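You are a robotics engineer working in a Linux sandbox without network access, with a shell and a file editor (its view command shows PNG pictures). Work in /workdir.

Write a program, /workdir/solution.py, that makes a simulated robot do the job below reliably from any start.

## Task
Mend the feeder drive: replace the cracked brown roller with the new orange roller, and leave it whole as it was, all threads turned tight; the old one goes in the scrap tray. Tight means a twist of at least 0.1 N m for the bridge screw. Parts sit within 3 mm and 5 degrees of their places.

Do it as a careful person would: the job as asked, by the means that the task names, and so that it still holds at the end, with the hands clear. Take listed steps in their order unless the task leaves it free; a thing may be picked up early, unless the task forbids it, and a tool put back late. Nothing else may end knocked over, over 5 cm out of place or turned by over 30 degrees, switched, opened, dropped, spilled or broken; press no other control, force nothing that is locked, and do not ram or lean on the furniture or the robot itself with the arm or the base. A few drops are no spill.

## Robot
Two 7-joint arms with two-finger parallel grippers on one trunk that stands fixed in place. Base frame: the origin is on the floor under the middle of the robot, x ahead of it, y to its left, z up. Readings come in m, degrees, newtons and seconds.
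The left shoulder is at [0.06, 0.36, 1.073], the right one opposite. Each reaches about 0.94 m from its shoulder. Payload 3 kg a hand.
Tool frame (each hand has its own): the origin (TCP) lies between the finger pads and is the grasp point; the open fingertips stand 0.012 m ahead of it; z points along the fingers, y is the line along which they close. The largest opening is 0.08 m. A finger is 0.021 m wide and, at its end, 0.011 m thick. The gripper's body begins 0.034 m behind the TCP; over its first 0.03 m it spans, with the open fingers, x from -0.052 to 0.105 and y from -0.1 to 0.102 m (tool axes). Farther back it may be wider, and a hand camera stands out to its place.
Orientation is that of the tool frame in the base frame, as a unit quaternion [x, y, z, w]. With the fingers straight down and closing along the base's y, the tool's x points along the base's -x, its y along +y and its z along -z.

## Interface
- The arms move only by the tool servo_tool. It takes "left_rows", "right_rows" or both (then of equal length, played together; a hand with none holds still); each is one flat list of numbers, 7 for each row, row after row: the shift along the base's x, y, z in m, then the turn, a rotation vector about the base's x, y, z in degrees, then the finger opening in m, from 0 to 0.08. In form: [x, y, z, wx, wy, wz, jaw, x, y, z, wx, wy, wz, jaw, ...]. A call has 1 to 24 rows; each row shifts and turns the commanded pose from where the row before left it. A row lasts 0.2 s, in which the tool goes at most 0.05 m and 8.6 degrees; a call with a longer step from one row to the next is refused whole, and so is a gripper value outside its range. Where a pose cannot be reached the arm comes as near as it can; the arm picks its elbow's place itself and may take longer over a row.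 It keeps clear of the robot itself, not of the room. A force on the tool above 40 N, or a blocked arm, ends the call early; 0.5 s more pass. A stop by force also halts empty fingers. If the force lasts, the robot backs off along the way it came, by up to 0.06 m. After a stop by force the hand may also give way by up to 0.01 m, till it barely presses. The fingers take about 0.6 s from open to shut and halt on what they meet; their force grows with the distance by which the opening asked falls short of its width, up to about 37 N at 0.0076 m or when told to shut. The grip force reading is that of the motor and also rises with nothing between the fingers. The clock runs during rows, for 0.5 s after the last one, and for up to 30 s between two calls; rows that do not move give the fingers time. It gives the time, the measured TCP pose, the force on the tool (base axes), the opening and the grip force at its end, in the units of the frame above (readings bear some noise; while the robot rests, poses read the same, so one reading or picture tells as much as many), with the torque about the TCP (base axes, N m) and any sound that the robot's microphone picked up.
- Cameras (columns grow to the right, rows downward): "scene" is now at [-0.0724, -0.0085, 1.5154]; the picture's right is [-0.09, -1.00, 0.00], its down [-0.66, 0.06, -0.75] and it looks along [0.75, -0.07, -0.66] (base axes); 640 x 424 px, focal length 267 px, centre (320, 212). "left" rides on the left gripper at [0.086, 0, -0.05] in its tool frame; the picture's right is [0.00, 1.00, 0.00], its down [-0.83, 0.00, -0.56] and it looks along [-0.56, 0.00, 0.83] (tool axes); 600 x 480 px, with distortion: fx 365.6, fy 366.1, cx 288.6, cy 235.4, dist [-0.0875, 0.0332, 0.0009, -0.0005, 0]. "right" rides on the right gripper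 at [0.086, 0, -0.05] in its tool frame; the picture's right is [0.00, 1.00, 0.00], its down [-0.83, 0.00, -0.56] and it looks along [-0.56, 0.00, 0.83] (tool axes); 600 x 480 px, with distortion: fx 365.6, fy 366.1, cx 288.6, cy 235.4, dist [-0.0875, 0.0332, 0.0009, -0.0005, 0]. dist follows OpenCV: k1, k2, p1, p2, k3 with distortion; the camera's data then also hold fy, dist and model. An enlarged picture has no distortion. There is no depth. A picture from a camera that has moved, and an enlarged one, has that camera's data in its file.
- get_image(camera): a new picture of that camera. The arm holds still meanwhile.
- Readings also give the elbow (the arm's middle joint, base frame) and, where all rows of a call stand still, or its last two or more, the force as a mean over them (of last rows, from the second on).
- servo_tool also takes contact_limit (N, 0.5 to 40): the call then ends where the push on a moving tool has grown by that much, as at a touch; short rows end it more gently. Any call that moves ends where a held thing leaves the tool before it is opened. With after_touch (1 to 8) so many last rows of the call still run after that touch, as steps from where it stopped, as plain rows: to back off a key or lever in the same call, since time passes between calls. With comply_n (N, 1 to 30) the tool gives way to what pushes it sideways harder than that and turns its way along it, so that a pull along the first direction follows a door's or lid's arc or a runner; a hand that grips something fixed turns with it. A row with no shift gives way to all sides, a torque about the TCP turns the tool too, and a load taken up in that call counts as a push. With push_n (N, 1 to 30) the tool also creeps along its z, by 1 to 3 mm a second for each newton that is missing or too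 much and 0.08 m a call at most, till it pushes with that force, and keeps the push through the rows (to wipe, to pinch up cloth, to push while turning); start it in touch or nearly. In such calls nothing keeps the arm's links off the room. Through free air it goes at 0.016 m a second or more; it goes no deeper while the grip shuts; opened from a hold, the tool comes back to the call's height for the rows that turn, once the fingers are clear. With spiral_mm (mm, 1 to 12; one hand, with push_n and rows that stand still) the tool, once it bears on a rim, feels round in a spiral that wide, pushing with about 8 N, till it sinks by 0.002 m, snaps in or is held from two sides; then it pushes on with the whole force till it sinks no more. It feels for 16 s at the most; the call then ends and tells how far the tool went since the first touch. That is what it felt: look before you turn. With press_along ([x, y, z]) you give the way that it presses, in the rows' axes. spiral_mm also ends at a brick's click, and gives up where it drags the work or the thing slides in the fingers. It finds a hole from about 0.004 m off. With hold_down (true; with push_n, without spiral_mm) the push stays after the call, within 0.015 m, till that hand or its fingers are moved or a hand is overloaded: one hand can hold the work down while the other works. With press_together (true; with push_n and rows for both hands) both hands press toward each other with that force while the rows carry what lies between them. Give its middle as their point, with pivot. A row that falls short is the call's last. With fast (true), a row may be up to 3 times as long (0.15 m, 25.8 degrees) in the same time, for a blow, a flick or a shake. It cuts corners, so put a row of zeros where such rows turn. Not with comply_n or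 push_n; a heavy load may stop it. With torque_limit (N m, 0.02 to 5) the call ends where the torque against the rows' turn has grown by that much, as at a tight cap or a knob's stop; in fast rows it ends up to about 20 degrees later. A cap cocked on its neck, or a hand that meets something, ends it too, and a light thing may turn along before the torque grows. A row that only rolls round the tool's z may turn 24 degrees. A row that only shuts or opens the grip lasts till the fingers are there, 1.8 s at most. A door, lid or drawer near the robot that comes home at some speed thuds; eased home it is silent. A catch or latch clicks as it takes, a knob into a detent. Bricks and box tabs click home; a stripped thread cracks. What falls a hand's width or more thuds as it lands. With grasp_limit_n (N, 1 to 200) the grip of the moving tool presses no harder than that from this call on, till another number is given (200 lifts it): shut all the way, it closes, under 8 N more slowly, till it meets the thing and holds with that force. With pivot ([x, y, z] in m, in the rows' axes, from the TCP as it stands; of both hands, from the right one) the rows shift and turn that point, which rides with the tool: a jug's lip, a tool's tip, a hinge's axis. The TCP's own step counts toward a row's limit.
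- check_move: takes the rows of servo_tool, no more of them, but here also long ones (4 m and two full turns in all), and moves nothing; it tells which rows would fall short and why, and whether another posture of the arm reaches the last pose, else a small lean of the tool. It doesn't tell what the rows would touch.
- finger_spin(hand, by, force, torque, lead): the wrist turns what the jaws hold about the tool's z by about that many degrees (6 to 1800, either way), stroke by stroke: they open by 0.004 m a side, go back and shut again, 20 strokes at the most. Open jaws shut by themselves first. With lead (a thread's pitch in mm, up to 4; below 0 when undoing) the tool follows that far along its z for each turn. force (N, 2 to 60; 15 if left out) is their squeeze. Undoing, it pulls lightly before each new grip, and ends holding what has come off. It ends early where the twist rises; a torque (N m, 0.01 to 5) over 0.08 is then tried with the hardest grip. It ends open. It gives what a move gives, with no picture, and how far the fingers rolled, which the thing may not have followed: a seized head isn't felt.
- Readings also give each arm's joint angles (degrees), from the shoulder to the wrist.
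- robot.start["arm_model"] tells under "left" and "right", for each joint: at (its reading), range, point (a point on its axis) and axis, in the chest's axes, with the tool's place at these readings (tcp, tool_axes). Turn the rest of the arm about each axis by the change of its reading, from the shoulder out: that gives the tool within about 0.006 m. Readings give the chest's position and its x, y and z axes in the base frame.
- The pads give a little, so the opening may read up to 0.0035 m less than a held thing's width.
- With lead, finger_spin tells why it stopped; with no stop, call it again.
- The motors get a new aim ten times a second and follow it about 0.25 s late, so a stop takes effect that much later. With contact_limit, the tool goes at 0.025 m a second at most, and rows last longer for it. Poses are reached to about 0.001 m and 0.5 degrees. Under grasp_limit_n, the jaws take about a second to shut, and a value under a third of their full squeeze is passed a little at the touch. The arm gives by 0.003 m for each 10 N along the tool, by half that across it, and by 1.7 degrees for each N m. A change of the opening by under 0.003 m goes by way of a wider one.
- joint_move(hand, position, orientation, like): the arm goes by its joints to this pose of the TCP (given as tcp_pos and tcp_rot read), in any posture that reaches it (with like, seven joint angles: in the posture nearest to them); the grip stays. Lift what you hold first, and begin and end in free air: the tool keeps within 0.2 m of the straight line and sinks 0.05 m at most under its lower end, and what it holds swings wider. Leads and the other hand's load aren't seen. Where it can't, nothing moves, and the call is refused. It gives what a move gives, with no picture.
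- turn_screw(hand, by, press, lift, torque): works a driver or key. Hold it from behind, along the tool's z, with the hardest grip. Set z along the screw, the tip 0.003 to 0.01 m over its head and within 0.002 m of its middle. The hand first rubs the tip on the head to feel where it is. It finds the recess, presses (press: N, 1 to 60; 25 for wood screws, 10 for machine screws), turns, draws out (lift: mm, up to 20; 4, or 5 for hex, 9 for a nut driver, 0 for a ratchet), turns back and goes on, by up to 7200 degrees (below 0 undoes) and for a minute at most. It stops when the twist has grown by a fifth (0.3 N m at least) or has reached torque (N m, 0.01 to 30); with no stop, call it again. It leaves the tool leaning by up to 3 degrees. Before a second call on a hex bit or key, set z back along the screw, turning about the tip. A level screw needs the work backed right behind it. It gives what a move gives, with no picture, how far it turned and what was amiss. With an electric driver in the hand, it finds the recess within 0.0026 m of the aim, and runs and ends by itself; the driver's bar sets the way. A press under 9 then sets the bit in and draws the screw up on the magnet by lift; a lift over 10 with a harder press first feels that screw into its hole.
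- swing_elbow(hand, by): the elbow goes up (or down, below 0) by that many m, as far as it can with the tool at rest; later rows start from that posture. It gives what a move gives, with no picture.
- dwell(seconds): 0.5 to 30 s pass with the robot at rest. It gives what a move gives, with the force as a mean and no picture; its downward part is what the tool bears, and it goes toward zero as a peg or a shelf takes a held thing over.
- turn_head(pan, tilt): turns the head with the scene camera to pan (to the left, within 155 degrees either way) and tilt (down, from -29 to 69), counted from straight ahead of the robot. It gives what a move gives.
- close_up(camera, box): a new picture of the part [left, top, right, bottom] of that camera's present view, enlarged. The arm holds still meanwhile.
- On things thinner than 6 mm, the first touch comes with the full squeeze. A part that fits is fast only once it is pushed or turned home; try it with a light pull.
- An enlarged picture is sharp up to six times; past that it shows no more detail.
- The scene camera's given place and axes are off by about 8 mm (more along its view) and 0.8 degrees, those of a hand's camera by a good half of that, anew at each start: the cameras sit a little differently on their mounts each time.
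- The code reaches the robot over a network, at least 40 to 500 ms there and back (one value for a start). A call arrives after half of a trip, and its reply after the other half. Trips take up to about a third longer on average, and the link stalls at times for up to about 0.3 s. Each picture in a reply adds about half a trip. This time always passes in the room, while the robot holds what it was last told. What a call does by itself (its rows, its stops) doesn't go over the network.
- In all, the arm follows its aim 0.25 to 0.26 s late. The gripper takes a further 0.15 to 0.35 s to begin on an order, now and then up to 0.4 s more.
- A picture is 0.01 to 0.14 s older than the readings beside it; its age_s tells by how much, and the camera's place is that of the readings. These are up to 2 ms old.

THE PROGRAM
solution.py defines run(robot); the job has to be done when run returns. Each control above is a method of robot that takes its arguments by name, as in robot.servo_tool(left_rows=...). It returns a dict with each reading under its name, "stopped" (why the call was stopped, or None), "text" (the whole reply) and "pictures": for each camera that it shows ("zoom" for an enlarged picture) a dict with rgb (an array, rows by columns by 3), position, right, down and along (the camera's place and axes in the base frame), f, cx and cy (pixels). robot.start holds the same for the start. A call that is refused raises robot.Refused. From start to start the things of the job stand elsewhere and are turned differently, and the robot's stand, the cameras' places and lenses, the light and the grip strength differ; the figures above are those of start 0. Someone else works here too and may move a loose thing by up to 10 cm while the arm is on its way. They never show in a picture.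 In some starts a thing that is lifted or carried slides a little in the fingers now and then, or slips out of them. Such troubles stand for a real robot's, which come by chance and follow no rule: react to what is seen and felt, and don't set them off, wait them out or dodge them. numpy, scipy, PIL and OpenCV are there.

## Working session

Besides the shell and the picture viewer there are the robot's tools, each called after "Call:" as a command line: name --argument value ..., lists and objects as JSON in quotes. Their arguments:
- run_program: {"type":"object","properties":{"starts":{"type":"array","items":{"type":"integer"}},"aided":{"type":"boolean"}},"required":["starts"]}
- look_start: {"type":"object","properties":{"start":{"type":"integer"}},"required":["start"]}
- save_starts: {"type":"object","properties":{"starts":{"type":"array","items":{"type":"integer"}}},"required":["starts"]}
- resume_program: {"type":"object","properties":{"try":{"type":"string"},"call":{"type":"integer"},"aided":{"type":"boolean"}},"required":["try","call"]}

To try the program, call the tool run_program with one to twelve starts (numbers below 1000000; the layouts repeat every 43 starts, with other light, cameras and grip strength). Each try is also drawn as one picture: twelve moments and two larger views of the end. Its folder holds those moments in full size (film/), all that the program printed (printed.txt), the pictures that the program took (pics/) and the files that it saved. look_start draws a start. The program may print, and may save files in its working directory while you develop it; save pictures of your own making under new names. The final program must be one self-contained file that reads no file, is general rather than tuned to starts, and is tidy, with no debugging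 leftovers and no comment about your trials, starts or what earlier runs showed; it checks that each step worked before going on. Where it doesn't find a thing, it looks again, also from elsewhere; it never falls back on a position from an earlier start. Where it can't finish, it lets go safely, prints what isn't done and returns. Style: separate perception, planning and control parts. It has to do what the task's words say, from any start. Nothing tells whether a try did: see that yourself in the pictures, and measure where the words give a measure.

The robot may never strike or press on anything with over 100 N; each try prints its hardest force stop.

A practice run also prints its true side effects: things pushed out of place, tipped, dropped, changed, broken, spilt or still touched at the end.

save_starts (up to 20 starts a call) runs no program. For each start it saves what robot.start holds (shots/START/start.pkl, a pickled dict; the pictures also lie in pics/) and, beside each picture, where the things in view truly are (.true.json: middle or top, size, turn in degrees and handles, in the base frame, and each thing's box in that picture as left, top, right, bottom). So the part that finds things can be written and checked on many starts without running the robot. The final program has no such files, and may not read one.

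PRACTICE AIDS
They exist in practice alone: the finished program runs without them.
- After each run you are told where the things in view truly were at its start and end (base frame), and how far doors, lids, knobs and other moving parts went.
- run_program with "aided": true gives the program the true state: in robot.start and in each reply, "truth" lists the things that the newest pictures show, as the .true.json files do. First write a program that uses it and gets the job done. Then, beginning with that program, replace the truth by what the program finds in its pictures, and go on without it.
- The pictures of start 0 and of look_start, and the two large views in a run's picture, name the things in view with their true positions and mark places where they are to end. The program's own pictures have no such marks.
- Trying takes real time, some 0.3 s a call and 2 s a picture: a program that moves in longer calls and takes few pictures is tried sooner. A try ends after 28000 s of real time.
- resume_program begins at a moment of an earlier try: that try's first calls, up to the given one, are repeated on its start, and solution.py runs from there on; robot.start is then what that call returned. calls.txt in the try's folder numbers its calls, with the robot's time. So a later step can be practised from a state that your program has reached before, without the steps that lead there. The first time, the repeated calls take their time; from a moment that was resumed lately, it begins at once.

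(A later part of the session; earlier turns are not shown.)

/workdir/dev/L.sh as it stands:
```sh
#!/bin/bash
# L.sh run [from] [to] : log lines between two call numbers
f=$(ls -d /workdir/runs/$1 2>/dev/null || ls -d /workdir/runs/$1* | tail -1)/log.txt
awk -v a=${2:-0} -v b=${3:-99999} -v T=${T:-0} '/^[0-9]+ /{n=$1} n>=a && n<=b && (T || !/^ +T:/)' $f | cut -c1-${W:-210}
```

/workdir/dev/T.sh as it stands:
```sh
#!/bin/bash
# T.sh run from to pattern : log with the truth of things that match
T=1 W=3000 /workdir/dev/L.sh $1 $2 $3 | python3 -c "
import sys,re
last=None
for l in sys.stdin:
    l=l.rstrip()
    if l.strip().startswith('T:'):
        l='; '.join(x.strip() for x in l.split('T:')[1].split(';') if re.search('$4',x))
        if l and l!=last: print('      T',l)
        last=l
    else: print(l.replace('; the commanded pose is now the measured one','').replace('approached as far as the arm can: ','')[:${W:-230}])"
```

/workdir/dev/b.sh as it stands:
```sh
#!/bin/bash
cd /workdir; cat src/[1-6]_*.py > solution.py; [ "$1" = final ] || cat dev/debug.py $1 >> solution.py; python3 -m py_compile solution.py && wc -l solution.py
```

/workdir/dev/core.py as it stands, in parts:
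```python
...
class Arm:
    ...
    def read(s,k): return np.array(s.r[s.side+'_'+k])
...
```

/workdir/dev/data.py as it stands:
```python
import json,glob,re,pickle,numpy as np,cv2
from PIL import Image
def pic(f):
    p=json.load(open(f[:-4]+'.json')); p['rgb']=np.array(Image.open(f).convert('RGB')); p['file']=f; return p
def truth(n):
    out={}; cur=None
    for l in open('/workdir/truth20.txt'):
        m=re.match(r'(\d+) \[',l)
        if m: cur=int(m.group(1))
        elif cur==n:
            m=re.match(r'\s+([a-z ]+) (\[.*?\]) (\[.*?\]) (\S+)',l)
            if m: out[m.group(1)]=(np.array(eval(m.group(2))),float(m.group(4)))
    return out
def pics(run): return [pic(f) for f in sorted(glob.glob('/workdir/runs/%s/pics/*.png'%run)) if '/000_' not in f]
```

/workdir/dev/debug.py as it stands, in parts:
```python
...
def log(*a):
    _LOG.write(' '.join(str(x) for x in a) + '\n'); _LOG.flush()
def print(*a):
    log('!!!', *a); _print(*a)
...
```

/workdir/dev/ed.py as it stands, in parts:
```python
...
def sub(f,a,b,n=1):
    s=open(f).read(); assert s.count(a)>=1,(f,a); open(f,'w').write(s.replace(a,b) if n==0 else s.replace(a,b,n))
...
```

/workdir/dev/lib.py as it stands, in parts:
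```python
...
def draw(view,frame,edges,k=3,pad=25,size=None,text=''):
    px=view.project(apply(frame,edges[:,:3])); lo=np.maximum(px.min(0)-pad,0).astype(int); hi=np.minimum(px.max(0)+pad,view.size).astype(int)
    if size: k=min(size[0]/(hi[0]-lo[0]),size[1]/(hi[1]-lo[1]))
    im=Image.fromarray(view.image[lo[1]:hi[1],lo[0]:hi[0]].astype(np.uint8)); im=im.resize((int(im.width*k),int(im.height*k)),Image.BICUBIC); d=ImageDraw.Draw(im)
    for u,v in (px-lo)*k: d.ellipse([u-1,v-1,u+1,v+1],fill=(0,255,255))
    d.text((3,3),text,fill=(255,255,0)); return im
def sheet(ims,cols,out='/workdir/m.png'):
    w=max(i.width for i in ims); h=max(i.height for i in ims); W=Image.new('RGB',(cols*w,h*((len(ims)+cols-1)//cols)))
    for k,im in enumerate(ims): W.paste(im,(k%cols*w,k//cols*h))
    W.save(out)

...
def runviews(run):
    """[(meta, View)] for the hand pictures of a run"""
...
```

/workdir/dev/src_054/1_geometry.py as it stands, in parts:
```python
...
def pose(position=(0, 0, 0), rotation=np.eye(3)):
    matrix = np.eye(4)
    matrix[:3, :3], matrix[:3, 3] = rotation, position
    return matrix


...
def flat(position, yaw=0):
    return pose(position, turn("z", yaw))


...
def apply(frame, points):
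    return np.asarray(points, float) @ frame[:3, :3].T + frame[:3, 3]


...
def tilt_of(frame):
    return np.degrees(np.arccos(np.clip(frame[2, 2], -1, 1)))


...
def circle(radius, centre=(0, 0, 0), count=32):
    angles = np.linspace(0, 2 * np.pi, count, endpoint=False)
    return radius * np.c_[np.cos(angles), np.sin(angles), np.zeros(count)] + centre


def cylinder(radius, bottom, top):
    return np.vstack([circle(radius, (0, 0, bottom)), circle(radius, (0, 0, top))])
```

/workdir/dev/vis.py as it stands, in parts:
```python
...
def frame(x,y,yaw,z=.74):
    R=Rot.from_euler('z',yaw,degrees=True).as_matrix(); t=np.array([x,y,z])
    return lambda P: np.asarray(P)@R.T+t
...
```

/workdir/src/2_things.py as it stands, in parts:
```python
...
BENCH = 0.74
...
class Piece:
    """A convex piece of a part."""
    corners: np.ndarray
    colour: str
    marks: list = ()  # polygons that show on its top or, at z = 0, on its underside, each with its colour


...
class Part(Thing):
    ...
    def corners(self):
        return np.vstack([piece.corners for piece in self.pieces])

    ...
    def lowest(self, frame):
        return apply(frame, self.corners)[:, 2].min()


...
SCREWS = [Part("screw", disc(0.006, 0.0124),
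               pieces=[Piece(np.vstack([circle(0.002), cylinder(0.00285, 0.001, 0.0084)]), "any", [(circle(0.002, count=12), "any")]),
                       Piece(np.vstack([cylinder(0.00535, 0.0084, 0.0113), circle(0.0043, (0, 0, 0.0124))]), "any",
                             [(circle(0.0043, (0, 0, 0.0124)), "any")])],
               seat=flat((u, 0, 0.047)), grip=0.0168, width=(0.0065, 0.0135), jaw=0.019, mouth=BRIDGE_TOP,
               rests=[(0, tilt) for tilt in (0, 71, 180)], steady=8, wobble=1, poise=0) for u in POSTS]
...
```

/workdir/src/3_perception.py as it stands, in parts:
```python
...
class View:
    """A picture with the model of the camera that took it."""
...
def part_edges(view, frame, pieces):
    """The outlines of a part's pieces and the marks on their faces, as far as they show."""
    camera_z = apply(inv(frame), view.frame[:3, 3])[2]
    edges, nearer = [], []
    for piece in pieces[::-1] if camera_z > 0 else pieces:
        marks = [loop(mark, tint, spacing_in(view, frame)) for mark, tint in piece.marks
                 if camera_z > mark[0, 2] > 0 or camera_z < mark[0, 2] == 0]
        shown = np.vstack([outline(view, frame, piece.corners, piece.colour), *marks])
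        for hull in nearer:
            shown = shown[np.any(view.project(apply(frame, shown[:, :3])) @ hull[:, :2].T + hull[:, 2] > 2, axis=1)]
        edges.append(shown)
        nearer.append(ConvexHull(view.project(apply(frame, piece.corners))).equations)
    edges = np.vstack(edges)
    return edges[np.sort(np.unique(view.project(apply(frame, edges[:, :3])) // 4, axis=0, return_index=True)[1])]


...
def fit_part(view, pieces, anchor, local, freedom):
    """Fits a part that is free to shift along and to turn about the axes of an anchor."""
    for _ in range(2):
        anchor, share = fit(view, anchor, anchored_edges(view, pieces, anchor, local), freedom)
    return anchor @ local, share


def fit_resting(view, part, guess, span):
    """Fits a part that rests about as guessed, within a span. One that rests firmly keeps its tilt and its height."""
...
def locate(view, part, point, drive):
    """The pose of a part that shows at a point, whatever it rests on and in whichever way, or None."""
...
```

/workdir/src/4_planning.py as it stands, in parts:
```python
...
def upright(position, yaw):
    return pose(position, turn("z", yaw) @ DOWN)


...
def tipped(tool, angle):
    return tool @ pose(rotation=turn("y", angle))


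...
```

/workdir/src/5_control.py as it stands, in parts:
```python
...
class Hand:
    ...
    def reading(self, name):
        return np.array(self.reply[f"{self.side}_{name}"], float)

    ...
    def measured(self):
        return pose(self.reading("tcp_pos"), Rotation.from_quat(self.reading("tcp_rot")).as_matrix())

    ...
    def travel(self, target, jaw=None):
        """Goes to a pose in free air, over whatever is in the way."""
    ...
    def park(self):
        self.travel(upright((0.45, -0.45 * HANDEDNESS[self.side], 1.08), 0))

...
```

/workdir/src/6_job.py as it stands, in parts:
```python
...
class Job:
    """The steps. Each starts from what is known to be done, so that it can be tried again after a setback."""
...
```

View /workdir/m.png

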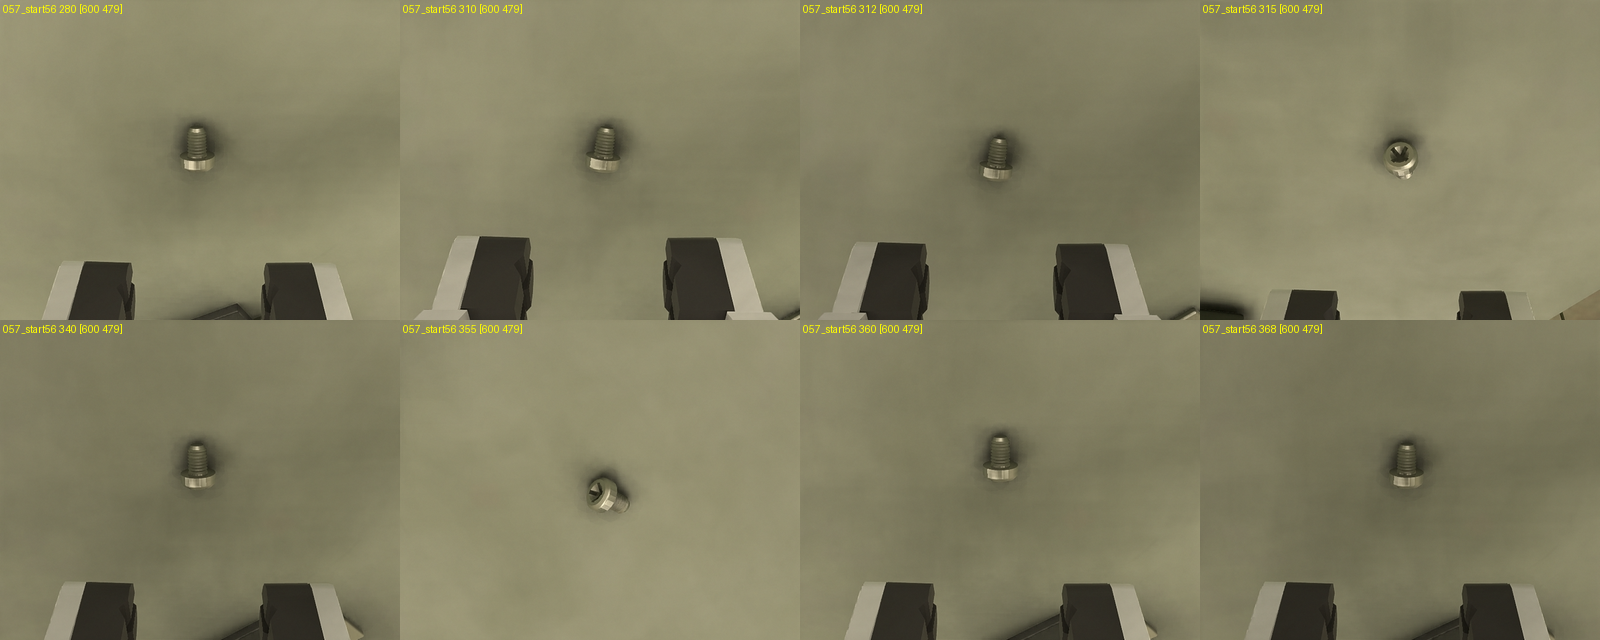

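```bash
cd /workdir; cat > dev/t48.py <<'EOF'
exec(open('/workdir/dev/lib.py').read())
S=SCREWS[0]; ims=[]
for m,v in runviews('057_start56'):
    if m['n'] in (280,310,340,360,368,372,336,404):
        P=m['places'].get('screw'); 
        T,q=fit_resting(v,S,P,.006)
        F,q2=fit_part(v,S.pieces,pose(apply(P,S.waist)),inv(pose(apply(P,S.waist)))@P,(.006,.006,.003,1,1,8))
        im=draw(v,F,part_edges(v,F,S.pieces),size=(390,390),pad=12,text=f"{m['n']} q{q:.2f} raw{q2:.2f} dz{(S.lowest(F)-BENCH)*1e3:.1f}"); ims.append(im)
sheet(ims,4)
EOF
python3 dev/t48.py
```

```text
(no output)
```

View /workdir/m.png

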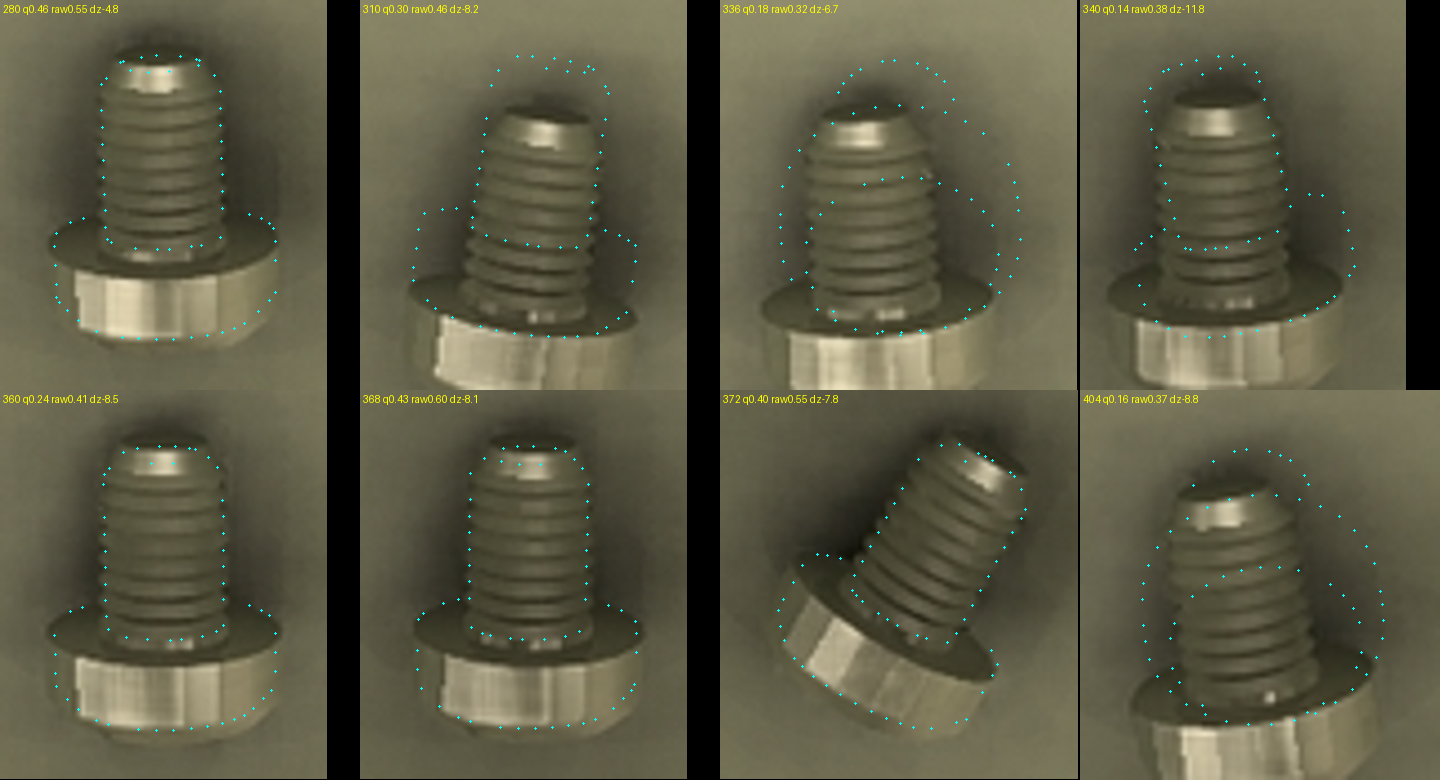

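```bash
cd /workdir; python3 dev/mk_screws.py; cat > dev/t49.py <<'EOF'
exec(open('/workdir/dev/lib.py').read())
import os,time,copy
from multiprocessing import Pool
S=SCREWS[0]
C=pickle.load(open('/workdir/dev/screws.pkl','rb'))
pos=[c for c in C if c['truth'] and c['truth']['centre'][2]<.785]; up=[c for c in pos if c['truth']['tilt']<3 and c['truth']['centre'][2]<.75]
pos=[c for c in pos if not any(c is u for u in up)]+up[::4]
neg=[c for c in C if not c['truth']][::10]
if os.environ.get('X'): exec(open(os.environ['X']).read())
def view_of(c):
    p=data.pic(c['file']); v=View(p,c['frame'])
    scale=v.focal[0]/norm(c['point']-v.frame[:3,3])/1e3; k=5/scale
    if k<.95:
        v.image=cv2.resize(v.image,None,fx=k,fy=k,interpolation=cv2.INTER_AREA); kk=np.array(v.image.shape[1::-1])/v.size
        v.size=np.array(v.image.shape[1::-1]); v.focal=v.focal*kk; v.centre=v.centre*kk; v.clear=np.ones(v.image.shape[:2],np.uint8)
    return v
_fr=fit_resting
def one(c):
    global fit_resting
    v=view_of(c); t0=time.time(); t=c['truth']; rng=np.random.default_rng(c['n']); rec=[]
    def fit_resting(*a):
        r=_fr(*a); rec.append(r); return r
    locate(v,S,c['point']+rng.uniform(-.0025,.0025,3)*(1,1,0),c['drive'])
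    T,q=max(rec,key=lambda r:r[1]); ok=None; cq=[]
    if t: ok=abs(tilt_of(T)-t['tilt'])<10 and norm(apply(T,(0,0,.0062))-t['centre'])<.004
    if ok:
        for k in range(3):
            w=pose(apply(T,S.waist)); G=w@flat(rng.uniform(-.003,.003,3)*(1,1,0),rng.uniform(-6,6))@inv(w)@T
            F,qq=_fr(v,S,G,.006); cq.append((qq,norm(apply(F,S.waist)-apply(T,S.waist))<.0012))
    name=f"{c['run'][:3]}_{c['run'][9:]} {c['n']} "+(f"t{t['tilt']}" if t else 'neg')+f" q{q:.2f}"+(f">{tilt_of(T):.0f}")
    im=draw(v,T,part_edges(v,T,S.pieces),size=(160,160),text=name)
    return ok,q,name,im,time.time()-t0,cq
with Pool() as p: R=p.map(one,pos+neg)
P,N=R[:len(pos)],R[len(pos):]
good=np.array([r[1] for r in P if r[0]]); wrong=np.array([r[1] for r in P if not r[0]]); nq=np.array([r[1] for r in N]); cq=np.array([x for r in P for x in r[5]])
print('pos',len(P),'right',len(good),'>.46:',(good>.46).sum(),'pct',np.percentile(good,[0,5,10,25,50]).round(2),'\n wrong',np.sort(wrong).round(2),'\n neg top',np.sort(nq)[-8:].round(2),'t %.1f'%np.mean([r[4] for r in R]))
print(' confirm: right&pass',((cq[:,0]>.42)&(cq[:,1]>0)).sum(),'wrong&pass',((cq[:,0]>.42)&(cq[:,1]==0)).sum(),'of',len(cq))
ims=[r[3] for r in P if not r[0]][:20]+[r[3] for r in sorted([r for r in P if r[0]],key=lambda r:r[1])[:10]]+[r[3] for r in sorted(N,key=lambda r:-r[1])[:10]]
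sheet([i for i in ims if i],10)
EOF
time python3 dev/t49.py
```

```text
Counter({None: 534, (744, 71): 90, (746, 0): 69, (763, 0): 26, (746, 180): 14, (761, 71): 12, (789, 0): 6, (744, 69): 1})
pos 161 right 150 >.46: 129 pct [0.24 0.36 0.44 0.54 0.66] 
 wrong [0.29 0.31 0.32 0.36 0.36 0.39 0.39 0.41 0.42 0.45 0.47] 
 neg top [0.33 0.33 0.36 0.36 0.37 0.38 0.38 0.42] t 1.5
 confirm: right&pass 382 wrong&pass 5 of 450
real	2m43.639s
user	5m2.693s
sys	0m7.210s
```

```bash
cd /workdir; cp -r src dev/src_057; cat dev/ed.py; cat > /tmp/p.py <<'EOF'
exec(open('/workdir/dev/ed.py').read())
sub(V,"""                 if camera_z > mark[0, 2] > 0 or camera_z < mark[0, 2] == 0]""","""                 if (camera_z > mark[0, 2]) == (mark[0, 2] > piece.corners[:, 2].mean())]""")
sub(T,"polygons that show on its top or, at z = 0, on its underside, each with its colour","polygons that show on its top or on its underside, each with its colour")
sub(T,"""                             [(circle(0.0043, (0, 0, 0.0124)), "any")])],""","""                             [(circle(0.00535, (0, 0, 0.0084)), "any"), (circle(0.0043, (0, 0, 0.0124)), "any")])],""")
EOF
python3 /tmp/p.py; time python3 dev/t49.py
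cat > /tmp/x1.py <<'EOF'
S.pieces=[Piece(np.vstack([circle(0.002), circle(0.00285, (0,0,0.001))]), "any", [(circle(0.002, count=12), "any")]),
 Piece(cylinder(0.00285, 0.001, 0.0084), "any"),
 Piece(cylinder(0.00535, 0.0084, 0.0113), "any",[(circle(0.00535, (0, 0, 0.0084)), "any")]),
 Piece(np.vstack([circle(0.00535, (0,0, 0.0113)), circle(0.0043, (0, 0, 0.0124))]), "any",[(circle(0.0043, (0, 0, 0.0124)), "any")])]
EOF
X=/tmp/x1.py python3 dev/t49.py
```

```text
G,T,V,P,C,J=['/workdir/src/'+f for f in ('1_geometry.py','2_things.py','3_perception.py','4_planning.py','5_control.py','6_job.py')]
def sub(f,a,b,n=1):
    s=open(f).read(); assert s.count(a)>=1,(f,a); open(f,'w').write(s.replace(a,b) if n==0 else s.replace(a,b,n))
def between(f,a,b,new):
    s=open(f).read(); i=s.index(a); j=s.index(b,i) if b else len(s); open(f,'w').write(s[:i]+new+s[j:])
pos 161 right 156 >.46: 142 pct [0.24 0.41 0.48 0.58 0.66] 
 wrong [0.21 0.34 0.36 0.36 0.36] 
 neg top [0.31 0.32 0.33 0.36 0.36 0.38 0.38 0.42] t 1.4
 confirm: right&pass 414 wrong&pass 2 of 468
pos 161 right 156 >.46: 146 pct [0.24 0.44 0.49 0.58 0.64] 
 wrong [0.25 0.25 0.32 0.35 0.36] 
 neg top [0.29 0.3  0.3  0.31 0.31 0.35 0.39 0.44] t 1.7
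 confirm: right&pass 424 wrong&pass 5 of 468
real	2m43.705s
user	5m3.801s
sys	0m7.516s
```

```bash
cd /workdir; cat > /tmp/e.py <<'EOF'

def _j(h,tag): log('J',tag,h.reading('joint angles'),h.reading('elbow'),np.round(h.measured[:3,3]*1e3),round(float(h.reply['t'])))
def _exp(self):
    h=self.right
    def go(t,tag):
        try: h.travel(t)
        except Setback as e: log('SB',e); h.aim=h.measured
        _j(h,tag)
    def swing(by):
        try: h.reply=self.robot.swing_elbow(hand='right',by=by); log(h.reply['text'][-300:].replace('\n',' | '))
        except self.robot.Refused as e: log('REF',e)
        _j(h,'swing')
    for k,(yaw,p) in enumerate(((16,63),(16,-63),(100,60),(100,-60))):
        go(upright((.67,-.3,1.05),0),'up')
        go(tipped(upright((.70,-.1,.95),yaw),p),'lean')
        go(upright((.67,-.3,1.05),0),'back')
        if k<2:
            swing(.3); go(upright((.67,-.2,1.05),0),'after'); h.park(); _j(h,'park')
        else:
            try: h.park()
            except Setback as e: log('SB',e); h.aim=h.measured
            _j(h,'park'); swing(.3); go(upright((.67,-.3,1.05),0),'out')
    go(tipped(upright((.70,-.1,.95),16),63),'lean'); go(upright((.67,-.3,1.1),0),'back')
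    t=upright((.45,-.45,1.08),0)
    h.reply=self.robot.joint_move(hand='right',position=t[:3,3].tolist(),orientation=Rotation.from_matrix(t[:3,:3]).as_quat().tolist(),like=list(self.robot.start['right_joint angles']))
    h.aim=t; log(h.reply['text'][-300:].replace('\n',' | ')); _j(h,'jm'); go(upright((.67,-.3,1.05),0),'out')
Job.steps=lambda self:[('exp',lambda:(self.left.park(),_exp(self)))]
EOF
dev/b.sh /tmp/e.py
```

```text
1836 solution.py
```

Call:
run_program --starts '[0]' --aided true

```text
start 0: the program ran to its end; ended at 131 s after 37 calls; force stops 0; side effects: none; picture: runs/058_start0/film.png
truly, at the start (base frame, m): feeder drive base middle [0.826, -0.167, 0.767], turned -36.0 degrees; tape sprocket middle [0.808, -0.154, 0.772], turned -36.0 degrees; new orange roller middle [0.697, -0.413, 0.749], turned -144.0 degrees; brass spacer middle [0.844, -0.18, 0.781], turned -36.0 degrees; steel bridge middle [0.826, -0.167, 0.797], turned -36.0 degrees; bridge screw middle [0.769, -0.126, 0.789], turned -36.0 degrees; bridge screw middle [0.883, -0.208, 0.789], turned -36.0 degrees; cracked brown roller middle [0.844, -0.18, 0.768], turned -36.0 degrees; scrap top [0.78, 0.055, 0.744], turned 74.0 degrees; cross screwdriver middle [0.832, -0.356, 0.846], turned -107.0 degrees; scrap tray middle [0.78, 0.055, 0.755], turned 74.0 degrees
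truly, at the end (base frame, m): feeder drive base middle [0.826, -0.167, 0.767], turned -36.0 degrees; tape sprocket middle [0.808, -0.154, 0.772], turned -36.0 degrees; new orange roller middle [0.697, -0.413, 0.749], turned -144.0 degrees; steel bridge middle [0.826, -0.167, 0.797], turned -36.0 degrees; bridge screw middle [0.769, -0.126, 0.789], turned -36.0 degrees; cracked brown roller middle [0.844, -0.18, 0.768], turned -36.0 degrees; scrap top [0.78, 0.055, 0.744], turned 74.0 degrees
The feeder drive is mended.
```

```bash
cd /workdir; grep -E "^(J|SB|REF|!!!)|elbow" runs/058_start0/log.txt | cut -c1-330
```

```text
J up [  4.1  12.2   1.8 106.   -0.4  61.8   6.1] [ 0.2071 -0.3465  1.3651] [ 670. -299. 1049.] 9
SB the right hand can't get where it should
J lean [ 14.7  66.1   4.5  31.9  -3.4 120.5   7.7] [ 0.3704 -0.2712  1.1262] [ 687. -177.  936.] 12
J back [  3.8  12.5   2.1 105.1  -0.3  62.6   6. ] [ 0.2064 -0.3474  1.3629] [ 673. -297. 1052.] 16
5 swing_elbow None 
1 | right_joint angles: [3.8, 12.5, 2.1, 105.1, -0.3, 62.5, 6.0] | right_elbow: [0.2064, -0.3474, 1.3629] | right hand out of reach, approached as far as the arm can: row 1 | chest position: [0.0004, 0.0002, 1.0738] | chest axes: [[1.0, 0.0, 0.0], [0.0, 1.0, 0.0], [0.0, 0.0, 1.0]] | head pan, tilt: [-5.3, 41.3]
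J swing [  3.8  12.5   2.1 105.1  -0.3  62.5   6. ] [ 0.2064 -0.3474  1.3629] [ 673. -297. 1052.] 16
J after [ 10.4  15.2   4.9 101.   -1.2  64.   15.7] [ 0.2201 -0.3255  1.3571] [ 671. -198. 1054.] 20
J park [ -7.1 -26.6  -5.2 143.9  -2.6  62.7 -10.7] [-0.009  -0.3584  1.394 ] [ 450. -449. 1082.] 25
J up [  3.3  11.9   2.7 105.6  -0.6  62.5   6.1] [ 0.207  -0.3487  1.3642] [ 670. -298. 1056.] 30
J lean [ 93.6  71.5 -75.2 113.1 148.7  29.1 -83.9] [ 0.1191 -0.0516  1.1524] [701. -97. 950.] 36
J back [ 71.8  50.6 -87.3 101.8  51.5  80.7 -26. ] [ 0.2152 -0.1516  1.2718] [ 672. -300. 1050.] 40
11 swing_elbow None 
angles: [52.2, 19.1, -51.7, 104.8, 16.6, 64.1, -5.7] | right_elbow: [0.204, -0.2819, 1.3563] | right hand out of reach, approached as far as the arm can: row 1 | chest position: [0.0004, 0.0, 1.0738] | chest axes: [[1.0, -0.0001, 0.0], [0.0001, 1.0, 0.0002], [0.0, -0.0002, 1.0]] | head pan, tilt: [-5.3, 41.3]
J swing [ 52.2  19.1 -51.7 104.8  16.6  64.1  -5.7] [ 0.204  -0.2819  1.3563] [ 672. -300. 1051.] 42
J after [ 55.1  21.5 -45.9 100.2  16.9  65.6   3.7] [ 0.2034 -0.2551  1.3483] [ 673. -196. 1052.] 46
J park [ 36.3 -37.1 -43.4 142.8 -26.4  68.3   9.3] [-0.0208 -0.4906  1.3625] [ 450. -448. 1079.] 51
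J up [ 54.3  19.3 -53.9 105.   17.3  64.5  -6. ] [ 0.2039 -0.2789  1.3554] [ 669. -298. 1053.] 56
J lean [ 61.3  58.7 -41.8  68.9 -20.7  84.9 -65.2] [ 0.2546 -0.1227  1.1866] [702. -98. 951.] 63
J back [ 54.2  19.  -53.7 105.4  16.9  64.   -5.8] [ 0.2013 -0.2774  1.3556] [ 670. -299. 1052.] 69
J park [ 37.  -37.5 -44.3 142.8 -27.3  68.2   9.8] [-0.0172 -0.4938  1.3602] [ 451. -449. 1080.] 74
20 swing_elbow None 
angles: [15.6, -29.3, -26.0, 143.8, -13.9, 63.5, -1.4] | right_elbow: [-0.0173, -0.4174, 1.3837] | right hand out of reach, approached as far as the arm can: row 1 | chest position: [0.0004, 0.0003, 1.0738] | chest axes: [[1.0, 0.0, 0.0], [0.0, 1.0, -0.0001], [0.0, 0.0001, 1.0]] | head pan, tilt: [-5.3, 41.3]
J swing [ 15.6 -29.3 -26.  143.8 -13.9  63.5  -1.4] [-0.0173 -0.4174  1.3837] [ 451. -449. 1080.] 76
J out [ 25.4  13.  -21.  105.4   5.2  62.4   2.2] [ 0.2061 -0.3235  1.3658] [ 671. -296. 1052.] 80
J up [ 26.8  13.2 -22.6 105.3   5.6  62.5   1.9] [ 0.2074 -0.3203  1.3635] [ 672. -297. 1053.] 83
J lean [  -2.1   37.3   14.5   93.3   58.2   66.6 -123.3] [ 0.3164 -0.3475  1.2743] [700. -97. 951.] 90
J back [ 26.1  13.1 -21.8 105.6   5.4  62.3   2.1] [ 0.1991 -0.3233  1.3611] [ 669. -297. 1050.] 97
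J park [ 15.5 -29.7 -25.6 143.7 -13.8  64.1  -1.1] [-0.0168 -0.4166  1.3837] [ 448. -447. 1081.] 101
28 swing_elbow None 
t angles: [6.5, -28.0, -17.5, 143.9, -9.2, 63.3, -5.1] | right_elbow: [-0.0148, -0.3953, 1.3862] | right hand out of reach, approached as far as the arm can: row 1 | chest position: [0.0004, 0.0003, 1.0738] | chest axes: [[1.0, 0.0, 0.0], [0.0, 1.0, -0.0001], [0.0, 0.0001, 1.0]] | head pan, tilt: [-5.3, 41.3]
J swing [  6.5 -28.  -17.5 143.9  -9.2  63.3  -5.1] [-0.0148 -0.3953  1.3862] [ 449. -447. 1081.] 102
J out [ 16.2  12.1 -11.1 105.9   2.5  62.2   4. ] [ 0.2018 -0.3345  1.3646] [ 669. -298. 1052.] 107
SB the right hand can't get where it should
J lean [ 17.6  64.3  -4.1  34.2   3.4 119.1   5.3] [ 0.3675 -0.2679  1.1393] [ 690. -176.  943.] 110
J back [ 17.   10.3 -12.6 101.4   2.5  68.9   3.8] [ 0.197  -0.3361  1.3675] [ 669. -302. 1098.] 114
-0.04] | right_finger_gap: 0.0798 | right_grasp_force: 0.0 | right_joint angles: [-3.6, -26.6, -8.7, 144.0, -4.4, 62.5, -9.3] | right_elbow: [-0.0103, -0.3662, 1.3926] | chest position: [0.0004, 0.0002, 1.0738] | chest axes: [[1.0, -0.0001, 0.0], [0.0001, 1.0, 0.0], [0.0, 0.0, 1.0]] | head pan, tilt: [-5.3, 41.3]
J jm [ -3.6 -26.6  -8.7 144.   -4.4  62.5  -9.3] [-0.0103 -0.3662  1.3926] [ 450. -450. 1081.] 116
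J out [  6.6  12.5  -1.2 105.5   0.2  62.2   5.3] [ 0.2062 -0.3455  1.3627] [ 671. -301. 1048.] 121
!!! The feeder drive is mended.
```

```bash
cd /workdir; W=190 dev/T.sh 054_start43 404 440 basef | grep -v "search\|fit_part" | cut -c1-190
```

```text
404 r return_driver.holster_driver.move t836 [ 827.4 -352.6  981.6] y15/1.3 F [-0.2, -0.1, -0.8] Mz -0.01 g 0.0596
405 r return_driver.sight_driver.travel t838 [ 832.1 -351.8  982.2] y15/0.3 F [-0.4, -0.2, 0.1] Mz -0.05 g 0.0596
406 get_image right return_driver.sight_driver
      T basef [749, -166, 767] -36.0/0
===== 406 put the drive back in its place
407 r slide_drive.sight_drive.travel t843 [ 750.2 -165.1  860.8] y54/0.3 F [0.0, -0.3, 0.4] Mz 0.0 g 0.0297
408 get_image right slide_drive.sight_drive
      fit fit_drive [ 749.2 -165.6  740.4] y-36.3/0.2 q0.79 d [ 0.1 -0.8 -0.1]
409 r slide_drive.move t845 [ 749.8 -165.9  833.8] y53/2.9 F [-0.2, 0.0, -0.3] Mz 0.03 g 0.0297
410 r slide_drive.feel t847 [ 749.4 -166.6  808.9] y53/3.0 F [0.3, -0.6, -0.1] Mz 0.02 g 0.0297
411 r slide_drive.grip t848 [ 748.9 -166.3  808.9] y53/2.9 F [-2.4, 0.9, 0.3] Mz -0.04 g 0.0154
412 r slide_drive.move t849 [ 748.9 -166.3  808.9] y54/3.0 F [-0.6, 3.9, -5.3] Mz 0.01 g 0.0154
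413 r slide_drive.feel t851 [ 770.4 -167.9  810.3] y54/2.9 F [4.9, 0.3, -4.9] Mz -0.01 g 0.0154 stopped in row 7 (right hand): touch
414 r slide_drive.move t852 [ 770.4 -167.9  810.3] y54/3.1 F [1.3, -1.7, 0.8] Mz 0.05 g 0.0153
415 r slide_drive.grip t854 [ 767.4 -167.8  809. ] y54/3.1 F [-0.1, -0.6, -0.3] Mz 0.03 g 0.0305
416 r slide_drive.sight_drive.travel t856 [ 768.8 -166.2  859.5] y54/0.2 F [-0.2, -0.2, -0.9] Mz 0.02 g 0.0305
417 get_image right slide_drive.sight_drive
      T basef [770, -167, 767] -36.0/0
      fit fit_drive [ 771.  -167.2  738.9] y-35.7/0.2 q0.79 d [0.1 0.9 1.4]
418 r slide_drive.sight_drive.travel t858 [ 769.3 -168.2  859. ] y54/0.2 F [-0.4, 0.1, 0.3] Mz 0.01 g 0.0305
419 get_image right slide_drive.sight_drive
      fit fit_drive [ 769.9 -167.7  739.4] y-35.9/0.1 q0.80 d [-0.6 -1.   0.5]
420 r slide_drive.move t860 [ 770.4 -166.2  834.9] y55/2.7 F [-0.1, 0.0, -0.3] Mz -0.01 g 0.0305
421 r slide_drive.feel t862 [ 770.1 -167.1  808.8] y55/2.7 F [0.5, 0.6, 0.7] Mz -0.01 g 0.0305
422 r slide_drive.grip t864 [ 770.2 -167.2  808.7] y54/2.8 F [-0.3, -0.5, 0.1] Mz -0.09 g 0.0154
423 r slide_drive.move t865 [ 770.2 -167.2  808.7] y54/2.7 F [1.7, 0.0, -5.0] Mz -0.09 g 0.0154
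424 r slide_drive.feel t866 [ 781.1 -167.8  810.5] y55/2.7 F [5.0, -0.2, -3.0] Mz -0.01 g 0.0154 stopped in row 5 (right hand): touch
425 r slide_drive.move t867 [ 780.8 -167.9  810.5] y55/2.7 F [2.5, 0.4, -0.4] Mz 0.11 g 0.0153
426 r slide_drive.grip t869 [ 779.5 -166.6  807.9] y55/2.7 F [-0.6, 0.0, 0.6] Mz -0.01 g 0.0301
427 r slide_drive.sight_drive.travel t871 [ 778.5 -167.4  858.4] y54/0.3 F [0.5, -0.3, 1.0] Mz 0.02 g 0.0301
428 get_image right slide_drive.sight_drive
      T basef [782, -168, 767] -35.0/0
      fit fit_drive [ 781.1 -168.3  739.8] y-35.0/0.2 q0.80 d [ 0.3 -0.4  2.1]
429 r slide_drive.sight_drive.travel t873 [ 782.  -167.   860.2] y55/0.3 F [0.4, -1.5, -0.1] Mz 0.02 g 0.0301
430 get_image right slide_drive.sight_drive
      fit fit_drive [ 782.2 -167.3  740.8] y-34.9/0.1 q0.79 d [0.4 1.5 1. ]
431 r slide_drive.move t875 [ 783.  -167.1  836.9] y55/3.2 F [-0.1, -0.5, 0.7] Mz -0.01 g 0.0301
432 r slide_drive.feel t877 [ 781.4 -168.   811.8] y55/3.2 F [0.1, -0.1, 0.8] Mz -0.02 g 0.0301
433 r slide_drive.grip t879 [ 781.  -167.8  811.5] y55/3.3 F [-0.7, 0.4, -0.4] Mz -0.01 g 0.0155
434 r slide_drive.move t880 [ 781.  -167.8  811.5] y55/3.4 F [1.1, 2.2, -5.8] Mz -0.05 g 0.0155
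435 r slide_drive.feel t883 [ 824.5 -168.   811.8] y55/3.1 F [-5.2, 1.2, -5.4] Mz -0.01 g 0.0155
436 r slide_drive.move t884 [ 824.6 -168.   811.8] y55/3.1 F [-8.5, -0.7, -0.2] Mz 0.02 g 0.0154
437 r slide_drive.grip t886 [ 824.7 -168.   812. ] y55/3.2 F [-0.1, -0.2, -0.3] Mz -0.02 g 0.0306
438 r slide_drive.sight_drive.travel t888 [ 826.5 -165.7  863.5] y55/3.1 F [-0.2, -0.4, 0.9] Mz 0.01 g 0.0306
439 get_image right slide_drive.sight_drive
      T basef [825, -168, 767] -34.0/0
      fit fit_drive [ 824.8 -168.3  741.3] y-34.3/0.2 q0.81 d [-0.4 -1.8  0.5]
!!! Trying to put the drive back in its place: the drive won't slide
440 l recover.withdraw.grip t890 [ 450.1  449.  1082.3] y0/0.2 F [0.2, 0.7, 0.5] Mz 0.0 g 0.0465
```

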